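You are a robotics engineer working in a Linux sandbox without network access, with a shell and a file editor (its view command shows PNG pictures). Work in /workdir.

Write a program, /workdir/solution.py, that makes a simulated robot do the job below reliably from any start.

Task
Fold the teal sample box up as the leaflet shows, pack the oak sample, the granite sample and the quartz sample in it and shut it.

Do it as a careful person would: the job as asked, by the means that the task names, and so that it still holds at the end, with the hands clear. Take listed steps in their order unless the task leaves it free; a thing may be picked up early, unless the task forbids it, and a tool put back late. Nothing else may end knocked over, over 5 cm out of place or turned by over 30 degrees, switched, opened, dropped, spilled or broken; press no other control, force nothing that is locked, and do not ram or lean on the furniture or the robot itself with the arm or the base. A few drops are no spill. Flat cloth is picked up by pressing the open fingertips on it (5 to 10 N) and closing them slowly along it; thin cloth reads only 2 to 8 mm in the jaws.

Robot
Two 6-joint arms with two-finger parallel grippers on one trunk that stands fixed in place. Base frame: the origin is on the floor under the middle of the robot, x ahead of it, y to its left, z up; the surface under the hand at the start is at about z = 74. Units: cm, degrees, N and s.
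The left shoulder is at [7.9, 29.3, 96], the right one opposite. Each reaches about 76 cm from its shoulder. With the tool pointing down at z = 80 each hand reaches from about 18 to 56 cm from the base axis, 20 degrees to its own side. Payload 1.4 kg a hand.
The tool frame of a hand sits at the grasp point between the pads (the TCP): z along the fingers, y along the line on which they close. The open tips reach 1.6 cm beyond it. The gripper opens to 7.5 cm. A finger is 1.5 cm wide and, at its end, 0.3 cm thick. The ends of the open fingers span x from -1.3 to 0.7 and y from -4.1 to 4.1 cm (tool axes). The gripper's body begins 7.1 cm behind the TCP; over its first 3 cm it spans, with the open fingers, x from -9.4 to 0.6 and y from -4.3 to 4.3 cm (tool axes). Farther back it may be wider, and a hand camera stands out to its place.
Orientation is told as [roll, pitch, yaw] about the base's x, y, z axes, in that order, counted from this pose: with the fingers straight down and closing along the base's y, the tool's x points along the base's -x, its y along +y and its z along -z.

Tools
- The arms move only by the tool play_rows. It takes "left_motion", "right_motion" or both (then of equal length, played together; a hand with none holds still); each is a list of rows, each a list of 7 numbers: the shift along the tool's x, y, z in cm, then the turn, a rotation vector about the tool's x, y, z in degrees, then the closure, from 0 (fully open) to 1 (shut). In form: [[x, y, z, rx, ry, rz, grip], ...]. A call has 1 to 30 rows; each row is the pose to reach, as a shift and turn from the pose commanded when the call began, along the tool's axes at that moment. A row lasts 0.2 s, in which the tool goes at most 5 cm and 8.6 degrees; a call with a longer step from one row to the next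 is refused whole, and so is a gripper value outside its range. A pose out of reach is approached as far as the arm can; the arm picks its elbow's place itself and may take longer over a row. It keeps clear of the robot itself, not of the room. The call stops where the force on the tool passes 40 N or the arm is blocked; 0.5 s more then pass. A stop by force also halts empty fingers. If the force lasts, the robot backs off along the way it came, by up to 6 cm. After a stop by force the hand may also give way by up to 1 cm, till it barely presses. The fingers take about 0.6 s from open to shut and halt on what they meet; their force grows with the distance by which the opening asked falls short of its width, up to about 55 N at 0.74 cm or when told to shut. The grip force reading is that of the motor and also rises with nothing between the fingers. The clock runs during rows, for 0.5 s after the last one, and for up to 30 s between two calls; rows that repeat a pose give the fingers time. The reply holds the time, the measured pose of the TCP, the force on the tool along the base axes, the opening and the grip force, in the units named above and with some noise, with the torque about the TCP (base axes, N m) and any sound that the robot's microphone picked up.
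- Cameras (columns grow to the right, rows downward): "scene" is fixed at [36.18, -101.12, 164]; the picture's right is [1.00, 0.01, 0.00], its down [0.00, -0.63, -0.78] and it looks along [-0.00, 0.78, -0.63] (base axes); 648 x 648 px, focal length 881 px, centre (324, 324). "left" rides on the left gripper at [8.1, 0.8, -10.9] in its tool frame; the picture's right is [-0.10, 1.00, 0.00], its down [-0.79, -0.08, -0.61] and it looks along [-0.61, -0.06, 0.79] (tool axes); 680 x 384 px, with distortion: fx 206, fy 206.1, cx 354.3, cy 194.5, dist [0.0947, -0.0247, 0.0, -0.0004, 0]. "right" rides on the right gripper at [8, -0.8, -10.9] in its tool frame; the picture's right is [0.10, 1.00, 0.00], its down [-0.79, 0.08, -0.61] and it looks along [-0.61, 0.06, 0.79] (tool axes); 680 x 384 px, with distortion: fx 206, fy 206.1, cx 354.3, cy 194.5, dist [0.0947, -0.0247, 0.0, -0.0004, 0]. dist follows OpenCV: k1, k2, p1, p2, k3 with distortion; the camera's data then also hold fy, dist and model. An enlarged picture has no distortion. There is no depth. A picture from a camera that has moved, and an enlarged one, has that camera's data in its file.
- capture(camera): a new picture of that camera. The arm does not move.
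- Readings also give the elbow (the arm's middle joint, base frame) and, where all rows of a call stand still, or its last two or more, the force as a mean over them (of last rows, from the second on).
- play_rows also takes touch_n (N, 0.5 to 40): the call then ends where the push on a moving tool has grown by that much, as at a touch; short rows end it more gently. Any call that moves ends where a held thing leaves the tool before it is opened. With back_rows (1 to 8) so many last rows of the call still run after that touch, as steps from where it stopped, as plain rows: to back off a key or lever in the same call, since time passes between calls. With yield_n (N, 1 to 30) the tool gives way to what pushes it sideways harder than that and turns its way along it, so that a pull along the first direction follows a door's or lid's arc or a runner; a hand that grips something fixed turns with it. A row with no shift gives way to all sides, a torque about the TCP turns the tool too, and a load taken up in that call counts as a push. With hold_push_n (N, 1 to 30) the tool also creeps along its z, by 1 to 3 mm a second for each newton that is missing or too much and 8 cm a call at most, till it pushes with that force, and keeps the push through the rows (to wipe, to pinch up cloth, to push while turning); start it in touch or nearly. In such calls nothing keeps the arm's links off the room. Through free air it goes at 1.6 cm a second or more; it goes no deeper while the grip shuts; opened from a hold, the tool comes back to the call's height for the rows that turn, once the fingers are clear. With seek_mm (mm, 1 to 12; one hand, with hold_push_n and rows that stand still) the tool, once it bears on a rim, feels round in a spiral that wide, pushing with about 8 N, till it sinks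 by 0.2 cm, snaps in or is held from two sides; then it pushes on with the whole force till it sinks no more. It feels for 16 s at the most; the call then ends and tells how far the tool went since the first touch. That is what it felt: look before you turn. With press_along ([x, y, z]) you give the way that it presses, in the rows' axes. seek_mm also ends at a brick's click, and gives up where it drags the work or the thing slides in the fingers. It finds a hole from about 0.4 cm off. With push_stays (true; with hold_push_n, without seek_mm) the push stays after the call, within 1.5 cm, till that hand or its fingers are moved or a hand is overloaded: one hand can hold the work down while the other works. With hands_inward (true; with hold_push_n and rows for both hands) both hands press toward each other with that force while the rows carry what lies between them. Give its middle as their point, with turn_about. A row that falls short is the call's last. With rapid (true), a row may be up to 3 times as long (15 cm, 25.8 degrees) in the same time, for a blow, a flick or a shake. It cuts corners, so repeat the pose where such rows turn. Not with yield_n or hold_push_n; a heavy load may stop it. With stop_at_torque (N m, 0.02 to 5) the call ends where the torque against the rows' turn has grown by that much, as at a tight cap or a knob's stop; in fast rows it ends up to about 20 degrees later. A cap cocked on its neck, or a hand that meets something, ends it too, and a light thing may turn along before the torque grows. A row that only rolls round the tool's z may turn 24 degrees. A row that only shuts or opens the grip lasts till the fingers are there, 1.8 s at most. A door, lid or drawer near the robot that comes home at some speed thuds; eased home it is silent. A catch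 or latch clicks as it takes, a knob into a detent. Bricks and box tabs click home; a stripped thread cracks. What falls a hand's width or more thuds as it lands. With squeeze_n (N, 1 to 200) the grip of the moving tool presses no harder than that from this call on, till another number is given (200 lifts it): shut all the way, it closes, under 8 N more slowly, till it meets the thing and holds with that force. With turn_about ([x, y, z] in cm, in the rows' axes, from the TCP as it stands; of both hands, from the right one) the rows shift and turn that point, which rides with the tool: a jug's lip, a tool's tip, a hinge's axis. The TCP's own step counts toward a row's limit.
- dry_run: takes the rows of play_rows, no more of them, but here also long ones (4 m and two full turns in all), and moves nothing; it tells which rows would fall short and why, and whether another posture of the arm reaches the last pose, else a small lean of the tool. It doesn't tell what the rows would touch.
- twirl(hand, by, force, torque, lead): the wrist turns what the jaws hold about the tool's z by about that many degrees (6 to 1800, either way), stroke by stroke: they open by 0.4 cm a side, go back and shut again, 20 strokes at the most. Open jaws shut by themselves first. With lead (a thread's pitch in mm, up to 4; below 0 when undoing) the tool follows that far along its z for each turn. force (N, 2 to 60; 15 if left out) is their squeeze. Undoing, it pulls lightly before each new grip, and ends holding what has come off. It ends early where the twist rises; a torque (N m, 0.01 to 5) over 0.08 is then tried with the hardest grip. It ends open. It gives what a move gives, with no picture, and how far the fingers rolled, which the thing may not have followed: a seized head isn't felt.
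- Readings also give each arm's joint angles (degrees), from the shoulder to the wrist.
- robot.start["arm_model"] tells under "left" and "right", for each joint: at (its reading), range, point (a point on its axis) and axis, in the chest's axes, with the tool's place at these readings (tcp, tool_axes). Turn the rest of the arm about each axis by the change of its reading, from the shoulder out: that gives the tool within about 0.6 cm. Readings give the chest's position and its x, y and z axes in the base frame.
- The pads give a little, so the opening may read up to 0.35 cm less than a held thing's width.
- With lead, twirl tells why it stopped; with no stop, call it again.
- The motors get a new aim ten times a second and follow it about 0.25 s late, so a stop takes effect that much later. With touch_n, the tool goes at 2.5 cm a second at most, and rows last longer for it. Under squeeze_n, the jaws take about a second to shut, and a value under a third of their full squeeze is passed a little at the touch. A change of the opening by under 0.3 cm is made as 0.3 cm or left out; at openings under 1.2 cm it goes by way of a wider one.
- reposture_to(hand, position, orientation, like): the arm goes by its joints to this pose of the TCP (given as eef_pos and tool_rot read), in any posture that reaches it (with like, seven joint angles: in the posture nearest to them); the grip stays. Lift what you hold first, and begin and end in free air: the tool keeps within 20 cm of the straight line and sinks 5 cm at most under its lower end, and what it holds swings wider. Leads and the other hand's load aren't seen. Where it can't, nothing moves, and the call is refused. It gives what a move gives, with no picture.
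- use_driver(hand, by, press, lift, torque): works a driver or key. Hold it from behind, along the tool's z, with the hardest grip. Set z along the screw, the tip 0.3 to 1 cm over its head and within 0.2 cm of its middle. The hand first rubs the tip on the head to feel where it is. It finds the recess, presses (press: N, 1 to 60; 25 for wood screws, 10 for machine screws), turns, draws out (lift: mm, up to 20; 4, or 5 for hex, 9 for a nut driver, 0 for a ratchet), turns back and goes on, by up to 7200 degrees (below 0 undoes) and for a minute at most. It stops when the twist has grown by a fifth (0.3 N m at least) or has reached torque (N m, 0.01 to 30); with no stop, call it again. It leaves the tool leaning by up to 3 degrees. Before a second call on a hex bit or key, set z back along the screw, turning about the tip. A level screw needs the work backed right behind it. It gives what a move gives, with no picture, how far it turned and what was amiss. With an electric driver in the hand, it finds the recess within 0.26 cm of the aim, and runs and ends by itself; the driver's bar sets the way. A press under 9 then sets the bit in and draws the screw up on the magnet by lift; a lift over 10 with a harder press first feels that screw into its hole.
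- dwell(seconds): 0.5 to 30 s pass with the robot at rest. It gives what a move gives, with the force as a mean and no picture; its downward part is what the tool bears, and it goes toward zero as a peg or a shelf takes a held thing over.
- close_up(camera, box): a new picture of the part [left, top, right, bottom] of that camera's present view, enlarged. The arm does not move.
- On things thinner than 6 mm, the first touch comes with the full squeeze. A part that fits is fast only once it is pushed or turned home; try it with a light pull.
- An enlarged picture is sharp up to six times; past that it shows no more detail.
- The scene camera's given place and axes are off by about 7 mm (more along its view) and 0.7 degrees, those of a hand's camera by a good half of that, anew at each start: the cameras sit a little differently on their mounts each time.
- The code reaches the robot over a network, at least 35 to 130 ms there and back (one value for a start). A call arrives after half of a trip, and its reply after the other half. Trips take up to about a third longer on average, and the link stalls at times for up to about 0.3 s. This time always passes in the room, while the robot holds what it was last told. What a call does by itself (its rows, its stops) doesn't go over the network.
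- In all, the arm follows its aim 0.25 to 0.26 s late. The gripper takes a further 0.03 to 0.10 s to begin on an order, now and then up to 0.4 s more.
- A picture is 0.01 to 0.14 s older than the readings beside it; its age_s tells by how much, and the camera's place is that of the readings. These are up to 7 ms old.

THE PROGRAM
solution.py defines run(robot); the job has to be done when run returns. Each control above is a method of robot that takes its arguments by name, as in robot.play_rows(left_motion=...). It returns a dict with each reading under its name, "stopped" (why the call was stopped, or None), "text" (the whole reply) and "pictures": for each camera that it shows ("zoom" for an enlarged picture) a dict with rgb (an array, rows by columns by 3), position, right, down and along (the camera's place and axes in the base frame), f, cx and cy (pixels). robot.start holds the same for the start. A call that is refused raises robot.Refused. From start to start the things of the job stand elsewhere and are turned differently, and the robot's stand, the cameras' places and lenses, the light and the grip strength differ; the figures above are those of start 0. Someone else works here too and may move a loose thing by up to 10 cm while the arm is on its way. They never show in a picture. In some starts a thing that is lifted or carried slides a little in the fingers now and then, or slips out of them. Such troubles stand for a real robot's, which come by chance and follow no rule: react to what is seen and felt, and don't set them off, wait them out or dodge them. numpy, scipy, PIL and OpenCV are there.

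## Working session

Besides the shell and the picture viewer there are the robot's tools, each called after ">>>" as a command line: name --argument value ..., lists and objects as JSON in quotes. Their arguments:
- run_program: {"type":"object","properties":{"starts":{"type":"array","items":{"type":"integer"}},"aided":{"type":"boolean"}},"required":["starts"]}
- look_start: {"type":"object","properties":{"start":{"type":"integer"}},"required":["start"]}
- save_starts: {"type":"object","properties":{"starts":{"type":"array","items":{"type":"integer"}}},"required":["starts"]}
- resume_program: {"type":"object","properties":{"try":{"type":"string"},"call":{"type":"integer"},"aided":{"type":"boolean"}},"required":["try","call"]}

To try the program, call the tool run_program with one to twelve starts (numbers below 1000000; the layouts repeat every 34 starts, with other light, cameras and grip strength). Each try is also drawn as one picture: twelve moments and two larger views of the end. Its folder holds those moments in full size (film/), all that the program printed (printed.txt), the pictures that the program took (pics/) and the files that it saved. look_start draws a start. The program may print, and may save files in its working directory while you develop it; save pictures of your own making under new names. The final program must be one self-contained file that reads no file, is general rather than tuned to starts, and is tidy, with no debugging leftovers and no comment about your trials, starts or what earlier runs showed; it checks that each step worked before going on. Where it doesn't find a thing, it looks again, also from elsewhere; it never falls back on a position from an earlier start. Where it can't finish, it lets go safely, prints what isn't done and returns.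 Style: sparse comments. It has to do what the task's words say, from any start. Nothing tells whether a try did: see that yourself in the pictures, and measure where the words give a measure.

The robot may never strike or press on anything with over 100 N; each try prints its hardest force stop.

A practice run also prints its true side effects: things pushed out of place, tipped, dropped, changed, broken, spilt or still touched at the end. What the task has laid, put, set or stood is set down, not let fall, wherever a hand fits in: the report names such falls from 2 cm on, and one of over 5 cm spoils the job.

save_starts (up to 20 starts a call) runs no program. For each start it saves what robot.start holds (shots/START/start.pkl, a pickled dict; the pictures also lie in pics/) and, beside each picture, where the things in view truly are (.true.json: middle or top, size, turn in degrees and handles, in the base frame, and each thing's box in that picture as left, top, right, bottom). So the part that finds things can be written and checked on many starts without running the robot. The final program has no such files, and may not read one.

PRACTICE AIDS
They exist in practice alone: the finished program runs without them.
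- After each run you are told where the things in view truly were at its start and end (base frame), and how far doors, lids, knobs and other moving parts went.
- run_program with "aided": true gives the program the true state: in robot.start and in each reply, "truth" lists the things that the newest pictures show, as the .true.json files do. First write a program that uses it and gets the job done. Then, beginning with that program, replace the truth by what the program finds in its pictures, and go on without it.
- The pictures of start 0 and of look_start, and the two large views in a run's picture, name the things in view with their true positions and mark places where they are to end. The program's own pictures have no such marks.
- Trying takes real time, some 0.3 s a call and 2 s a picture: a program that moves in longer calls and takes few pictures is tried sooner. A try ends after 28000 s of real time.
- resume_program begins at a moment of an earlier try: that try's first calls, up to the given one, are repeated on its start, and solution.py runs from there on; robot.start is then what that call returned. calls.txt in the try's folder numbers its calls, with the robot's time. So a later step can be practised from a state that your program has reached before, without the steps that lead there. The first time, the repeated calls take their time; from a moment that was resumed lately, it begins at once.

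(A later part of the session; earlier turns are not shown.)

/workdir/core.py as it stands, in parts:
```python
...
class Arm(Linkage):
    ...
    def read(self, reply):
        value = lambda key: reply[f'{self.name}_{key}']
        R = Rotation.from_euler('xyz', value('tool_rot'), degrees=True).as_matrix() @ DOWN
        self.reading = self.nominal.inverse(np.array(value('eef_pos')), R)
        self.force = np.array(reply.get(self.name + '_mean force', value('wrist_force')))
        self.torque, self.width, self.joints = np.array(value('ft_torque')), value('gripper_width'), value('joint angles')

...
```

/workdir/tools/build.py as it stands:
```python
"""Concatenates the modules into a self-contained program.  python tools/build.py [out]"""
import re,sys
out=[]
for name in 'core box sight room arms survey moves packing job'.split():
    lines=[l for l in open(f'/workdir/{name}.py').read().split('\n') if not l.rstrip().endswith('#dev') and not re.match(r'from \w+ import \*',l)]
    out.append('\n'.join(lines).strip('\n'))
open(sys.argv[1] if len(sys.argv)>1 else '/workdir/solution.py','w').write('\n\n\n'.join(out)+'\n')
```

```bash
cd /workdir; ls /tmp/bash_jobs.1000/b15d2cf9464c; cat /tmp/bash_jobs.1000/b15d2cf9464c/stdout; pgrep -af mock.py | head -4; sort -n scratch/mock.txt | awk '{printf "%s %s %s; ", $1,$2,$3}'
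```

```text
pid
stderr
stdout
waiter
('right', '7', '0.6')
13950 xargs -P2 -n1 timeout 900 python mock.py
14046 timeout 900 python mock.py 17
14111 timeout 900 python mock.py 24
~~~~^^^^^^^^^^^^^^^^^^^^^^^^  ; ~~~~^^^^^^^^^^^^^^^^^^^^^^^^  ; ~~~~^^^^^^^^^^^^^^^^^^^^^^^^  ; ~~~~^^^^^^^^^^^^^^^^^^^^^^^^  ; ~~~~^^^^^^^^^^^^^^^^^^^^^^^^  ; ~~~~^^^^^^^^^^^^^^^^^^^^^^^^  ; ~~~~^^^^^^^^^^^^^^^^^^^^^^^^  ; ~~~~^^^^^^^^^^^^^^^^^^^^^^^^  ; ~~~~^^^^^^^^^^^^^^^^^^^^^^^^  ; ~~~~^^^^^^^^^^^^^^^^^^^^^^^^  ; ~~~~^^^^^^^^^^^^^^^^^^^^^^^^  ; ~~~~^^^^^^^^^^^^^^^^^^^^^^^^  ; ~~~~^^^^^^^^^^^^^^^^^^^^^^^^  ; ~~~~^^^^^^^^^^^^^^^^^^^^^^^^  ; ~~~~^^^^^^^^^^^^^^^^^^^^^^^^  ; ~~~~^^^^^^^^^^^^^^^^^^^^^^^^  ; ~~~~^^^^^^^^^^^^^^^^^^^^^^^^  ; ~~~~^^^^^^^^^^^^^^^^^^^^^^^^  ; ~~~~^^^^^^^^^^^^^^^^^^^^^^^^  ; ~~~~^^^^^^^^^^^^^^^^^^^^^^^^  ; ~~~~^^^^^^^^^^^^^^^^^^^^^^^^  ; ~~~~^^^^^^^^^^^^^^^^^^^^^^^^  ; ~~~~^^^^^^^^^^^^^^^^^^^^^^^^  ; ~~~~~~~~^^  ; ~~~~~~~~^^  ; ~~~~~~~~^^  ; ~~~~~~~~^^  ; ~~~~~~~~^^  ; ~~~~~~~~^^  ; ~~~~~~~~^^  ; ~~~~~~~~^^  ; ~~~~~~~~^^  ; ~~~~~~~~^^  ; ~~~~~~~~^^  ; ~~~~~~~~^^  ; ~~~~~~~~^^  ; ~~~~~~~~^^  ; ~~~~~~~~^^  ; ~~~~~~~~^^  ; ~~~~~~~~^^  ; ~~~~~~~~^^  ; ~~~~~~~~^^  ; ~~~~~~~~^^  ; ~~~~~~~~^^  ; ~~~~~~~~^^  ; ~~~~~~~~^^  ; if n!='v':play(int(n),'v' in; if n!='v':play(int(n),'v' in; if n!='v':play(int(n),'v' in; if n!='v':play(int(n),'v' in; if n!='v':play(int(n),'v' in; if n!='v':play(int(n),'v' in; if n!='v':play(int(n),'v' in; if n!='v':play(int(n),'v' in; if n!='v':play(int(n),'v' in; if n!='v':play(int(n),'v' in; if n!='v':play(int(n),'v' in; if n!='v':play(int(n),'v' in; if n!='v':play(int(n),'v' in; if n!='v':play(int(n),'v' in; if n!='v':play(int(n),'v' in; if n!='v':play(int(n),'v' in; if n!='v':play(int(n),'v' in; if n!='v':play(int(n),'v' in; if n!='v':play(int(n),'v'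 in; if n!='v':play(int(n),'v' in; if n!='v':play(int(n),'v' in; if n!='v':play(int(n),'v' in; if n!='v':play(int(n),'v' in; self.work('shutting the lid',; self.work('shutting the lid',; self.work('shutting the lid',; self.work('shutting the lid',; self.work('shutting the lid',; self.work('shutting the lid',; self.work('shutting the lid',; self.work('shutting the lid',; self.work('shutting the lid',; self.work('shutting the lid',; self.work('shutting the lid',; self.work('shutting the lid',; self.work('shutting the lid',; self.work('shutting the lid',; self.work('shutting the lid',; self.work('shutting the lid',; self.work('shutting the lid',; self.work('shutting the lid',; self.work('shutting the lid',; self.work('shutting the lid',; self.work('shutting the lid',; self.work('shutting the lid',; self.work('shutting the lid',; try:j.finish();end='ok'  ; try:j.finish();end='ok'  ; try:j.finish();end='ok'  ; try:j.finish();end='ok'  ; try:j.finish();end='ok'  ; try:j.finish();end='ok'  ; try:j.finish();end='ok'  ; try:j.finish();end='ok'  ; try:j.finish();end='ok'  ; try:j.finish();end='ok'  ; try:j.finish();end='ok'  ; try:j.finish();end='ok'  ; try:j.finish();end='ok'  ; try:j.finish();end='ok'  ; try:j.finish();end='ok'  ; try:j.finish();end='ok'  ; try:j.finish();end='ok'  ; try:j.finish();end='ok'  ; try:j.finish();end='ok'  ; try:j.finish();end='ok'  ; try:j.finish();end='ok'  ; try:j.finish();end='ok'  ; try:j.finish();end='ok'  ; ~~~~~~~~~^^^^^^^^^^^^^^^^^^^^^^^^^^^^^^^^^^^^^^^^^^^^^^^^^^^  ; ~~~~~~~~~^^^^^^^^^^^^^^^^^^^^^^^^^^^^^^^^^^^^^^^^^^^^^^^^^^^  ; ~~~~~~~~~^^^^^^^^^^^^^^^^^^^^^^^^^^^^^^^^^^^^^^^^^^^^^^^^^^^  ; ~~~~~~~~~^^^^^^^^^^^^^^^^^^^^^^^^^^^^^^^^^^^^^^^^^^^^^^^^^^^  ; ~~~~~~~~~^^^^^^^^^^^^^^^^^^^^^^^^^^^^^^^^^^^^^^^^^^^^^^^^^^^  ; ~~~~~~~~~^^^^^^^^^^^^^^^^^^^^^^^^^^^^^^^^^^^^^^^^^^^^^^^^^^^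  ; ~~~~~~~~~^^^^^^^^^^^^^^^^^^^^^^^^^^^^^^^^^^^^^^^^^^^^^^^^^^^  ; ~~~~~~~~~^^^^^^^^^^^^^^^^^^^^^^^^^^^^^^^^^^^^^^^^^^^^^^^^^^^  ; ~~~~~~~~~^^^^^^^^^^^^^^^^^^^^^^^^^^^^^^^^^^^^^^^^^^^^^^^^^^^  ; ~~~~~~~~~^^^^^^^^^^^^^^^^^^^^^^^^^^^^^^^^^^^^^^^^^^^^^^^^^^^  ; ~~~~~~~~~^^^^^^^^^^^^^^^^^^^^^^^^^^^^^^^^^^^^^^^^^^^^^^^^^^^  ; ~~~~~~~~~^^^^^^^^^^^^^^^^^^^^^^^^^^^^^^^^^^^^^^^^^^^^^^^^^^^  ; ~~~~~~~~~^^^^^^^^^^^^^^^^^^^^^^^^^^^^^^^^^^^^^^^^^^^^^^^^^^^  ; ~~~~~~~~~^^^^^^^^^^^^^^^^^^^^^^^^^^^^^^^^^^^^^^^^^^^^^^^^^^^  ; ~~~~~~~~~^^^^^^^^^^^^^^^^^^^^^^^^^^^^^^^^^^^^^^^^^^^^^^^^^^^  ; ~~~~~~~~~^^^^^^^^^^^^^^^^^^^^^^^^^^^^^^^^^^^^^^^^^^^^^^^^^^^  ; ~~~~~~~~~^^^^^^^^^^^^^^^^^^^^^^^^^^^^^^^^^^^^^^^^^^^^^^^^^^^  ; ~~~~~~~~~^^^^^^^^^^^^^^^^^^^^^^^^^^^^^^^^^^^^^^^^^^^^^^^^^^^  ; ~~~~~~~~~^^^^^^^^^^^^^^^^^^^^^^^^^^^^^^^^^^^^^^^^^^^^^^^^^^^  ; ~~~~~~~~~^^^^^^^^^^^^^^^^^^^^^^^^^^^^^^^^^^^^^^^^^^^^^^^^^^^  ; ~~~~~~~~~^^^^^^^^^^^^^^^^^^^^^^^^^^^^^^^^^^^^^^^^^^^^^^^^^^^  ; ~~~~~~~~~^^^^^^^^^^^^^^^^^^^^^^^^^^^^^^^^^^^^^^^^^^^^^^^^^^^  ; ~~~~~~~~~^^^^^^^^^^^^^^^^^^^^^^^^^^^^^^^^^^^^^^^^^^^^^^^^^^^  ; File "/workdir/job.py", line; File "/workdir/job.py", line; File "/workdir/job.py", line; File "/workdir/job.py", line; File "/workdir/job.py", line; File "/workdir/job.py", line; File "/workdir/job.py", line; File "/workdir/job.py", line; File "/workdir/job.py", line; File "/workdir/job.py", line; File "/workdir/job.py", line; File "/workdir/job.py", line; File "/workdir/job.py", line; File "/workdir/job.py", line; File "/workdir/job.py", line; File "/workdir/job.py", line; File "/workdir/job.py", line; File "/workdir/job.py", line; File "/workdir/job.py", line; File "/workdir/job.py", line; File "/workdir/job.py", line; File "/workdir/job.py", line; File "/workdir/job.py", line; File "/workdir/mock.py",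 line; File "/workdir/mock.py", line; File "/workdir/mock.py", line; File "/workdir/mock.py", line; File "/workdir/mock.py", line; File "/workdir/mock.py", line; File "/workdir/mock.py", line; File "/workdir/mock.py", line; File "/workdir/mock.py", line; File "/workdir/mock.py", line; File "/workdir/mock.py", line; File "/workdir/mock.py", line; File "/workdir/mock.py", line; File "/workdir/mock.py", line; File "/workdir/mock.py", line; File "/workdir/mock.py", line; File "/workdir/mock.py", line; File "/workdir/mock.py", line; File "/workdir/mock.py", line; File "/workdir/mock.py", line; File "/workdir/mock.py", line; File "/workdir/mock.py", line; File "/workdir/mock.py", line; File "/workdir/mock.py", line; File "/workdir/mock.py", line; File "/workdir/mock.py", line; File "/workdir/mock.py", line; File "/workdir/mock.py", line; File "/workdir/mock.py", line; File "/workdir/mock.py", line; File "/workdir/mock.py", line; File "/workdir/mock.py", line; File "/workdir/mock.py", line; File "/workdir/mock.py", line; File "/workdir/mock.py", line; File "/workdir/mock.py", line; File "/workdir/mock.py", line; File "/workdir/mock.py", line; File "/workdir/mock.py", line; File "/workdir/mock.py", line; File "/workdir/mock.py", line; File "/workdir/mock.py", line; File "/workdir/mock.py", line; File "/workdir/mock.py", line; File "/workdir/mock.py", line; File "/workdir/mock.py", line; Traceback (most recent; Traceback (most recent; Traceback (most recent; Traceback (most recent; Traceback (most recent; Traceback (most recent; Traceback (most recent; Traceback (most recent; Traceback (most recent; Traceback (most recent; Traceback (most recent; Traceback (most recent; Traceback (most recent; Traceback (most recent; Traceback (most recent; Traceback (most recent; Traceback (most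 recent; Traceback (most recent; Traceback (most recent; Traceback (most recent; Traceback (most recent; Traceback (most recent; Traceback (most recent; TypeError: Job.work() takes; TypeError: Job.work() takes; TypeError: Job.work() takes; TypeError: Job.work() takes; TypeError: Job.work() takes; TypeError: Job.work() takes; TypeError: Job.work() takes; TypeError: Job.work() takes; TypeError: Job.work() takes; TypeError: Job.work() takes; TypeError: Job.work() takes; TypeError: Job.work() takes; TypeError: Job.work() takes; TypeError: Job.work() takes; TypeError: Job.work() takes; TypeError: Job.work() takes; TypeError: Job.work() takes; TypeError: Job.work() takes; TypeError: Job.work() takes; TypeError: Job.work() takes; TypeError: Job.work() takes; TypeError: Job.work() takes; TypeError: Job.work() takes; 
```

```bash
cd /workdir; kill -- -13942 2>/dev/null; sleep 1; ps aux | grep -c 'mock.py'; grep -n "self.work(" job.py; wc -l core.py box.py sight.py room.py arms.py survey.py moves.py packing.py job.py; cat solution.py; cat tools/mockall.sh
```

```text
5
151:        self.work('raising the sides', self.bends(SIDES, 88.5, 160, 4), (39, 0, 22))
153:        self.work('turning the front ears in', self.bends(FRONT_EARS, 84, 155), (38, 0, 0))
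155:        self.work('rolling the front wall', self.front_wall, (39, 2, 10))
157:        self.work('turning the back ears in', self.bends(BACK_EARS, 84, 155), (38, 0, -5))
158:        self.work('raising the wings', self.bends(WINGS, 86, 160), (35, -8, -18))
159:        self.work('raising the flap', self.bends(['flap'], 62, 128), (35, -8, -18))
182:        self.work('packing the samples', self.packing, (38, -2, -5))
185:            self.work('shutting the lid', self.closing, (38, -2, -5), 7)
  244 core.py
  127 box.py
  178 sight.py
  109 room.py
  211 arms.py
  174 survey.py
  349 moves.py
  200 packing.py
  204 job.py
 1796 total
import sys;sys.path.insert(0,'/workdir')
from dev import *
def run(robot):
    j=Dev(robot);j.guard(lambda:(j.study(),j.mark('study'),j.finish()))
export OMP_NUM_THREADS=1 OPENBLAS_NUM_THREADS=1
cd /workdir; seq 0 33 | xargs -P2 -n1 timeout 900 python mock.py > scratch/mock.txt 2>&1; sort -n scratch/mock.txt
```

```bash
cd /workdir; cat job.py
```

```text
from packing import *

# ---- The job

STARTED = 11


class Job(Packer):
    def carry_out(self, move):
        try:
            next(move, None)
        except Trouble as trouble:
            self.log('trouble:', trouble)  #dev
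            self.let_go()
        self.survey()
        if self.lost:
            self.find_samples(self.lost)
            self.lost = []

    def let_go(self):
        for arm in self.arms:
            if not arm.at(arm.parked) and not arm.at(arm.aside):
                self.release(arm, 5, 0 if arm.width > .15 else None)

    def fits(self, poses, outline):
        """Whether the box lies safely on the table, clear of the robot and the leaflet."""
        points = placed(outline, poses)
        return (points[..., 0].mean(-1) > self.edge + 4) & (points[..., 0].min(-1) > 10) & (self.leaflet_gap(points) > .8)

    def stations(self, handy):
        """Poses for the box, those like the handy one first. That one is meant for a box with its lid to the left."""
        x, y, yaw = handy
        if cosd(self.box.pose[2]) < 0:
            y, yaw = -y, 180 - yaw
        offsets = grid(np.arange(-12, 14, 1.5), np.arange(-24, 25, 3), np.arange(-60, 61, 7.5))
        poses = [x, y, self.box.pose[2] + wrap(yaw - self.box.pose[2])] + offsets[np.argsort(norm(offsets / [1, 2, 6]))]
        return poses[self.fits(poses, self.outline)]

    def work(self, what, pending, handy):
        """Makes moves until none is pending; slides the box elsewhere when none can be made well where it stands."""
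        before = None
        for _ in range(20):
            moves = pending(self.box)
            if not moves:
                return
            if before != (before := [(move.func, move.keywords.get('name')) for move in moves]):
                enough, visited = .5, []
                for arm in self.arms:
                    arm.tried = []
            plans = [move(self.box) for move in moves]
            margins = [next(plan) for plan in plans]
            self.log(what, [(move.func.__name__, move.keywords.get('name')) for move in moves], np.array(margins))  #dev
            if max(margins) <= enough:
                promise, pose = self.station(moves, handy, visited)
                enough = max(min(.5, promise - .3) - .1 * len(visited), -.3)
            if max(margins) > enough:
                self.carry_out(plans[np.argmax(margins)])
            elif pose is None:
                raise Trouble(f'{what}: no place was found for it')
            else:
                visited.append(pose)
                self.bring_box(pose)
        if pending(self.box):
            raise Trouble(what)

    def station(self, moves, handy, visited):
        """The margin that the best untried pose of the box promises, and that pose."""
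        found = []
        for pose in self.stations(handy)[:500]:
            if any(np.allclose(pose, old) for old in visited):
                continue
            margins = np.array([next(move(self.box.moved(pose))) for move in moves])
            if found or margins.max() > -.1:
                found.append((min(margins.max(), 1.2) + .3 * (margins > .7).sum() - .02 * len(found), margins.max(), pose))
            if len(found) > (5 if any(f[0] > 1.3 for f in found) else 60):
                break
        self.log('station', *max(found, key=lambda f: f[0], default=[]), len(found))  #dev
        return max(found, key=lambda f: f[0], default=(0, -1, None))[1:]

    def way_to(self, goal):
        """The next pose on the way to the goal, and a panel to slide the box by."""
        box, outline = self.box, self.outline
        names = [name for name in SIDES + ['inner wall', 'flap'] if name in SIDES or box.angle['front wall'] < 10]
        for raised in (True, False):
            for share, back in ((1, 0), (.6, 0), (.5, 3), (.3, 0), (.5, 6), (0, 4)):
                pose = box.pose + share * (goal - box.pose) - [back, 0, 0]
                if self.leaflet_gap(placed(outline, np.linspace(box.pose, pose, 6)[1:])).min() < 0:
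                    continue
                options = []
                for name in names:
                    if (box.angle[name] > STARTED) == raised:
                        margin = next(self.slide(box if raised else box.folded({name: 20}), name, pose))
                        options.append((min(margin, 1 if raised else next(self.crease(box, name)), 1) + box.angle[name] / 900, name))
                if options and max(options)[0] > .1:
                    return pose, max(options)[1]
        return None, None

    def bring_box(self, goal):
        for _ in range(10):
            pose, name = self.way_to(goal)
            if name is None:
                return
            path = placed(self.outline, np.r_[np.linspace(self.box.pose, pose, 6), [goal]])
            in_way = [sample for sample, at in self.loose.items() if sample_gap(at, path[1:-1]).min() < 1 or sample_gap(at, path[-1]) < 3]
            self.log('bring', pose, name, in_way)  #dev
            if in_way:
                self.put_aside(in_way[0], path.reshape(-1, 3))
                continue
            move = self.slide(self.box, name, pose) if self.box.angle[name] > STARTED else self.crease(self.box, name)
            next(move)
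            self.carry_out(move)
            if norm((self.box.pose - goal) / [1, 1.5, 4]) < 1.5:
                return

    def put_aside(self, name, taken):
        places, around = self.places, placed(rectangle(7, 4.5, 0), self.places)
        others = np.concatenate([taken] + self.others(name))
        gaps = np.array([sample_gap(place, others) for place in places])
        free = (gaps > 5) & (self.leaflet_gap(around) > 3) & (around[..., 0].min(-1) > self.edge)
        cost = (norm(places[:, :2] - self.loose[name][:2]) / 40 - np.minimum(gaps, 16) / 6 - np.minimum(np.abs(places[:, 1]), 48) / 15
                - np.minimum(places[:, 0], 30) / 4)[free]
        chosen = np.argsort(cost)[:150]
        if not len(chosen) or next(move := self.fetch(self.box, name, places[free][chosen], cost[chosen])) < 0:
            raise Trouble(f'the {name} sample is in the way')
        self.carry_out(move)
        self.log('aside', name, self.loose[name])  #dev

    def bends(self, names, least, top, dwell=.5):
        def pending(box):
            return [partial(self.tuck_ear, name=name, top=top, dwell=dwell) if kind(name) == 'ear' else
                    partial(self.sweep, name=name, top=top, dwell=dwell) if box.angle[name] > STARTED else partial(self.crease, name=name)
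                    for name in names if box.angle[name] < least]
        return pending

    def front_wall(self, box):
        if box.angle['front wall'] > 80 and box.angle['wall top'] > 45:
            return [partial(self.latch)] if not self.pressed else [] if self.clicked else [partial(self.roll)]
        if box.angle['inner wall'] < STARTED and box.angle['front wall'] < STARTED:
            return [partial(self.crease, name='inner wall')]
        leaning = [name for name in SIDES if box.angle[name] < 89.5 and name not in self.squared]
        return [partial(self.square, name=name) for name in leaning] or [partial(self.roll)]

    def square(self, box, name):
        """Sets a side upright, so that its ear lies low enough for the front wall to roll over it."""
        move = self.slide(box, name, angle=93)
        yield next(move)
        next(move, None)
        self.squared.add(name)

    def fold(self):
        self.work('raising the sides', self.bends(SIDES, 88.5, 160, 4), (39, 0, 22))
        self.mark('sides')  #dev
        self.work('turning the front ears in', self.bends(FRONT_EARS, 84, 155), (38, 0, 0))
        self.mark('ears')  #dev
        self.work('rolling the front wall', self.front_wall, (39, 2, 10))
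        self.mark('wall')  #dev
        self.work('turning the back ears in', self.bends(BACK_EARS, 84, 155), (38, 0, -5))
        self.work('raising the wings', self.bends(WINGS, 86, 160), (35, -8, -18))
        self.work('raising the flap', self.bends(['flap'], 62, 128), (35, -8, -18))
        self.mark('folded')  #dev

    def packing(self, box):
        slots = in_room(box, SLOTS)
        for name, pose in list(self.loose.items()):
            for i, slot in enumerate(slots):
                if name in self.laid and (apart(slot, pose) < [2, .9, 10]).all():
                    self.packed[name] = i
                    del self.loose[name]
        free = [i for i in range(len(slots)) if i not in self.packed.values()]
        goals = slots[[0] if 0 in free else free]
        return [partial(self.fetch, name=name, goals=goals) for name in SAMPLES if name in self.loose][:1]

    def closing(self, box):
        slope = box.angle['back wall'] + box.angle['lid']
        if slope > 174:
            return []
        return [partial(self.shut if box.point('lid', 0, 28.35)[2] > TABLE + 2.2 else self.lift_lid)]

    def finish(self):
        self.fold()
        self.find_samples(SAMPLES)
        self.work('packing the samples', self.packing, (38, -2, -5))
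        self.mark('packed')  #dev
        for _ in range(3):
            self.work('shutting the lid', self.closing, (38, -2, -5), 7)
            self.take(self.robot.dwell(seconds=20))
            self.stirred, self.likely = [LID], LID[-3:]
            self.survey()
            if not self.closing(self.box):
                return
        raise Trouble('the lid does not stay shut')


def run(robot):
    job = Job(robot)
    try:
        job.study()
        job.finish()
        print('The box is folded, packed and shut.')
    except (Trouble, robot.Refused) as trouble:
        print('Not done:', trouble)
        with suppress(Trouble, robot.Refused):
            job.let_go()
            job.park()
```

```bash
cd /workdir; sed -i "s/self.closing, (38, -2, -5), 7)/self.closing, (38, -2, -5))/" job.py; pgrep -af mock.py; export OMP_NUM_THREADS=1 OPENBLAS_NUM_THREADS=1; (for n in 2 18; do echo $n; done | xargs -P2 -n1 timeout 500 python mock.py 2>&1 | cut -c1-400); cat core.py
```

```text
14046 timeout 900 python mock.py 17
14111 timeout 900 python mock.py 24
2 ok 103s cr-rs sw-rs carry-quartz (39,0,22) cr-ls sw-ls tu-rfe carry-granite (38,0,0) tu-lfe cr-iw ro- tu-lbe (36,0,2) tu-rbe cr-rw sw-rw (35,-8,-18) cr-lw sw-lw cr-f sw-f carry-oak carry-granite carry-quartz li- sh-
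18 ok 115s carry-granite cr-iw (39,0,22) cr-rs sw-rs (40,0,37) cr-ls sw-ls (40,0,8) tu-rfe (41,0,-8) tu-lfe ro- tu-lbe (36,0,2) tu-rbe cr-rw sw-rw (35,-11,-26) cr-lw sw-lw cr-f sw-f trouble: the finger slid off the oak sample dr-o carry-oak carry-granite trouble: the finger slid off the quartz sample dr-q trouble: the finger slid off the quartz sample dr-q carry-quartz li- sh-
import re
from contextlib import suppress
from functools import partial
from itertools import product

import cv2
import numpy as np
from scipy.ndimage import gaussian_filter1d
from scipy.optimize import minimize
from scipy.spatial.transform import Rotation

X, Y, Z = np.eye(3)
DOWN = np.diag([-1., 1., -1.])
TABLE = 74.0


class Trouble(Exception):
    pass


def dot(a, b):
    return (a * b).sum(-1)


def norm(a):
    return np.linalg.norm(a, axis=-1)


def apply(R, v):
    return (R @ np.asarray(v, float)[..., None])[..., 0]


def sind(a):
    return np.sin(np.radians(a))


def cosd(a):
    return np.cos(np.radians(a))


def turn(axis, degrees=1):
    w = np.asarray(axis, float) * np.asarray(degrees, float)[..., None]
    return Rotation.from_rotvec(w.reshape(-1, 3), degrees=True).as_matrix().reshape(w.shape + (3,))


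def rotvec(R):
    return Rotation.from_matrix(R).as_rotvec(degrees=True)


def heading(degrees):
    return np.stack([cosd(degrees), sind(degrees), 0. * np.asarray(degrees)], -1)


def bearing(v):
    return np.degrees(np.arctan2(v[..., 1], v[..., 0]))


def wrap(degrees):
    return (degrees + 180) % 360 - 180


def grid(*ranges):
    return np.stack(np.meshgrid(*ranges, indexing='ij'), -1).reshape(-1, len(ranges)).astype(float)


# ---- The arms

LINKS = 2.0, 26.4, 25.22, 7.35
WRIST = np.array([-4.4, 0, -16.63])
Q_MIN = np.array([-140, -88, 0, -74, -88, -118])
Q_MAX = np.array([140, 118, 161, 101.5, 88, 118])
STIFFNESS = np.radians([8000, 8000, 8000, 1000, 1000, 1000.])
TIP = np.array([0, 0, 1.6])


def row_of_balls(a, b, count, radius):
    return np.c_[np.linspace(a, b, count), np.full(count, radius)]


FINGER = np.vstack([row_of_balls([.05, .15, 1.1], [-.1, 1, -5], 5, .55), row_of_balls([-1.2, .25, .25], [-3.4, .5, -2.1], 3, .5),
                    row_of_balls([-4.8, .7, -3.3], [-8.5, 1, -5.3], 3, .55)])
BODY = np.vstack([row_of_balls([-1.2, s, -8.6], [-7.6, s, -8.6], 3, .7) for s in (3.26, -3.26)]
                 + [row_of_balls([-4.4, 0, -10], [-4.4, 0, -17], 3, .8), row_of_balls([10.4, 0, -8.6], [1, 0, -12.5], 4, .75)])
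RADII = np.r_[FINGER[:, 3], FINGER[:, 3], BODY[:, 3], 3.7, 3.8, 5, [3.3] * 6, [5.5] * 3]
ALL = np.ones(len(RADII), bool)
BULK = ~np.isin(np.arange(len(RADII)), [i + first for i in (0, 1, 2, 5) for first in (0, len(FINGER))])
BONES = np.array([(i + first, j + first) for first in (0, len(FINGER)) for i, j in ((0, 4), (0, 5), (5, 7), (7, 10))] + [(31, 34)]).T
OUTLINE = np.array([[x, side * (.22 + .2 * h), -h] for h in np.arange(0, 4.4, .25) for x in (.65, -.6 - .93 * h) for side in (1, -1)])


class Linkage:
    def __init__(self, shoulder):
        self.shoulder = np.array(shoulder, float)

    def inverse(self, p, R):
        """Joint angles for tool poses; a negative elbow angle means out of reach."""
        off, upper, fore, short = LINKS
        w = p + R @ WRIST - self.shoulder
        a = bearing(w)
        out, side, z = heading(a), heading(a + 90), R[..., 2]
        t = np.arctan2(dot(z, out), z[..., 2]) % (2 * np.pi)
        axis = np.cross(out * np.sin(t)[..., None] + Z * np.cos(t)[..., None], side)
        r, h = dot(w, out) - short * np.sin(t) - off, w[..., 2] - short * np.cos(t)
        c = (r * r + h * h - upper ** 2 - fore ** 2) / (2 * upper * fore)
        b = np.arccos(np.clip(c, -1, 1))
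        s = np.arctan2(r, h) - np.arctan2(fore * np.sin(b), upper + fore * np.cos(b))
        return np.degrees(np.stack([np.radians(a), s, b - np.maximum(c - 1, 0), t - s - b, -np.arcsin(np.clip(dot(z, side), -1, 1)),
                                    np.arctan2(dot(R[..., 1], axis), -dot(R[..., 0], axis))], -1))

    def chain(self, q):
        """Tool position and rotation, and the joints' points and axes."""
        off, upper, fore, short = LINKS
        out, side = heading(q[..., 0]), heading(q[..., 0] + 90)
        pitch = np.cumsum(q[..., 1:4], -1)[..., None]
        d = out[..., None, :] * sind(pitch) + Z * cosd(pitch)
        root = self.shoulder + off * out
        elbow = root + upper * d[..., 0, :]
        bend = elbow + fore * d[..., 1, :]
        wrist = bend + short * d[..., 2, :]
        axis = np.cross(d[..., 2, :], side)
        z = d[..., 2, :] * cosd(q[..., 4:5]) - side * sind(q[..., 4:5])
        w, c, s = np.cross(z, axis), cosd(q[..., 5:]), sind(q[..., 5:])
        R = np.stack([-axis * c - w * s, axis * s - w * c, z], -1)
        points = np.stack([self.shoulder + 0 * out, root, elbow, bend, wrist, wrist], -2)
        return wrist - R @ WRIST, R, points, np.stack([Z + 0 * out, side, side, side, -axis, z], -2)

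    def forward(self, q):
        return self.chain(q)[:2]

    def reach(self, point, R, on_tool=TIP):
        return self.inverse(point - apply(R, on_tool), R)

    def give(self, q, point, force, torque=0):
        """How far the soft joints yield while the hand exerts a force at a point."""
        _, _, points, axes = self.chain(q)
        moment = np.cross(np.asarray(point)[..., None, :] - points, np.asarray(force, float)[..., None, :])
        return dot(moment + torque, axes) / STIFFNESS

    def strained(self, q, point, force):
        """The command that exerts the force at q, cut back where the strain passes 1: an arm that trails further counts as blocked."""
        give = self.give(q, point, force)
        lag = norm(self.forward(q + give)[0] - self.forward(q)[0])
        strain = np.maximum((lag - .38 * norm(force)) / 4.2, np.abs(give[..., :3]).max(-1) / 9.4)
        return q + give / np.maximum(strain, 1)[..., None], strain

    def loaded(self, q, point, force):
        return self.strained(q, point, force)[0]

    def balls(self, q, grip):
        p, R, points, axes = self.chain(q)
        finger = FINGER[:, :3] + 3.75 * (1 - grip) * Y
        on_tool = np.vstack([finger, finger * [1, -1, 1], BODY[:, :3]])
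        root, elbow, bend, wrist = (points[..., i, :] for i in (1, 2, 3, 4))
        arm = [wrist - 6.37 * axes[..., 4, :], wrist - 1.69 * axes[..., 4, :], bend]
        arm += [elbow + (bend - elbow) * s for s in np.linspace(0, .85, 6)] + [root + (elbow - root) * s for s in (.3, .55, .8)]
        return np.concatenate([p[..., None, :] + on_tool @ np.swapaxes(R, -1, -2), np.stack(arm, -2)], -2)


def camera_pose(picture):
    axes = np.c_[picture['right'], picture['down'], picture['along']]
    return np.array(picture['position'], float), Rotation.from_matrix(axes).as_matrix()


class Arm(Linkage):
    """An arm as it truly stands; `nominal` is the arm that the motors read and are told."""

    def __init__(self, name, start):
        self.name, self.side = name, 1 if name == 'left' else -1
        self.nominal = Linkage([6, 30 * self.side, 96])
        self.errors = np.zeros(15)
        self.read(start)
        (p, R), (at, axes) = self.nominal.forward(self.reading), camera_pose(start['pictures'][name])
        self.mount = (at - p) @ R, R.T @ axes
        self.order, self.grip = self.reading, float(np.clip(1 - self.width / 7.5, 0, 1))
        self.unsure, self.tried = False, []
        self.home = self.nominal.inverse(np.array([31, 30 * self.side, 98.]), DOWN)

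    offset = property(lambda self: self.errors[:6])
    shoulder = property(lambda self: self.nominal.shoulder + self.errors[6:9])
    now = property(lambda self: self.reading + self.offset)
    q = property(lambda self: self.order + self.offset)
    parked = property(lambda self: self.home + self.offset)
    aside = property(lambda self: self.parked + [40 * self.side, 0, 0, 0, 0, 0])

    def read(self, reply):
        value = lambda key: reply[f'{self.name}_{key}']
        R = Rotation.from_euler('xyz', value('tool_rot'), degrees=True).as_matrix() @ DOWN
        self.reading = self.nominal.inverse(np.array(value('eef_pos')), R)
        self.force = np.array(reply.get(self.name + '_mean force', value('wrist_force')))
        self.torque, self.width, self.joints = np.array(value('ft_torque')), value('gripper_width'), value('joint angles')

    def at(self, q):
        return np.allclose(self.q, q)

    def tip(self, on_tool=TIP, q=None):
        p, R = self.forward(self.now if q is None else q)
        return p + apply(R, on_tool)

    def lens(self):
        """The camera's pose on the tool."""
        return self.mount[0] + self.errors[9:12], turn(self.errors[12:]) @ self.mount[1]

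    def told(self, q, grip):
        return self.nominal.balls(q - self.offset, grip)

    def crowded(self, q):
        """Whether the other arm, at these joint angles, comes near this one's parking place."""
        return arm_gap(self.balls(self.parked, 0), self.other.balls(q, 0)) < 10

    def slack(self, q):
        room = np.minimum(q - self.offset - Q_MIN, Q_MAX - q + self.offset)
        room[..., 2] = (room[..., 2] - 19) / 2
        return room.min(-1)

    def raised(self, q, height):
        p, R = self.forward(q)
        for back, rise in product((0, 2, -1.5, 4, -3, 7), (height, .7 * height)):
            up = self.inverse(p + Z * rise - back * heading(q[0]), R)
            if height <= 2 or self.slack(up) > 0 and trunk_gap(self.told(up, .5)) > 0:
                return up
        return q


def trunk_gap(B):
    return (np.hypot(np.maximum(B[..., 0] - 19.87, 0), np.maximum(np.abs(B[..., 2] - 83.9) - 4.25, 0)) - RADII + .67).min(-1)


def arm_gap(A, B):
    """Least gap between each set of balls in A and all the sets in B."""
    B, radii = B.reshape(-1, 3), np.tile(RADII, B.size // 3 // len(RADII))
    square = dot(A, A)[..., None] + dot(B, B) - 2 * A @ B.T
    return ((np.sqrt(np.maximum(square, 0)) - radii).min(-1) - RADII).min(-1)


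def room_gap(B, slabs):
    gap = (B[..., 2] - TABLE - RADII)[..., BULK].min(-1)
    for centre, axes, size, which in slabs:
        local = (B - centre[..., None, :]) @ axes
        d = np.abs(local[..., which, :]) - size
        a, b = (local[..., ends[which[BONES].all(0)], :] for ends in BONES)
        share = a[..., 2] / (a[..., 2] - b[..., 2] + 1e-9)
        pierced = np.where(np.abs(share - .5) < .5, (np.abs(a + share[..., None] * (b - a)) - size)[..., :2].max(-1) - .5, np.inf)
        gap = np.minimum(gap, np.minimum(pierced.min(-1), (norm(np.maximum(d, 0)) + np.minimum(d.max(-1), 0) - RADII[which]).min(-1)))
    return gap
```

```bash
cd /workdir; pkill -f mock.py; pkill xargs; sleep 1; pgrep -af mock.py; python tools/build.py scratch/built.py; wc scratch/built.py; python -c "
import ast,sys;ast.parse(open('scratch/built.py').read());print('ok')"; python -m pyflakes scratch/built.py 2>&1 | head; cat tools/devsol.py
```

```text
 1753 11513 91175 scratch/built.py
ok
python3.13: No module named pyflakes
import sys;sys.path.insert(0,'/workdir')
from dev import *
def run(robot):
    j=Dev(robot);j.guard(lambda:(j.study(),j.mark('study'),j.finish()))
```

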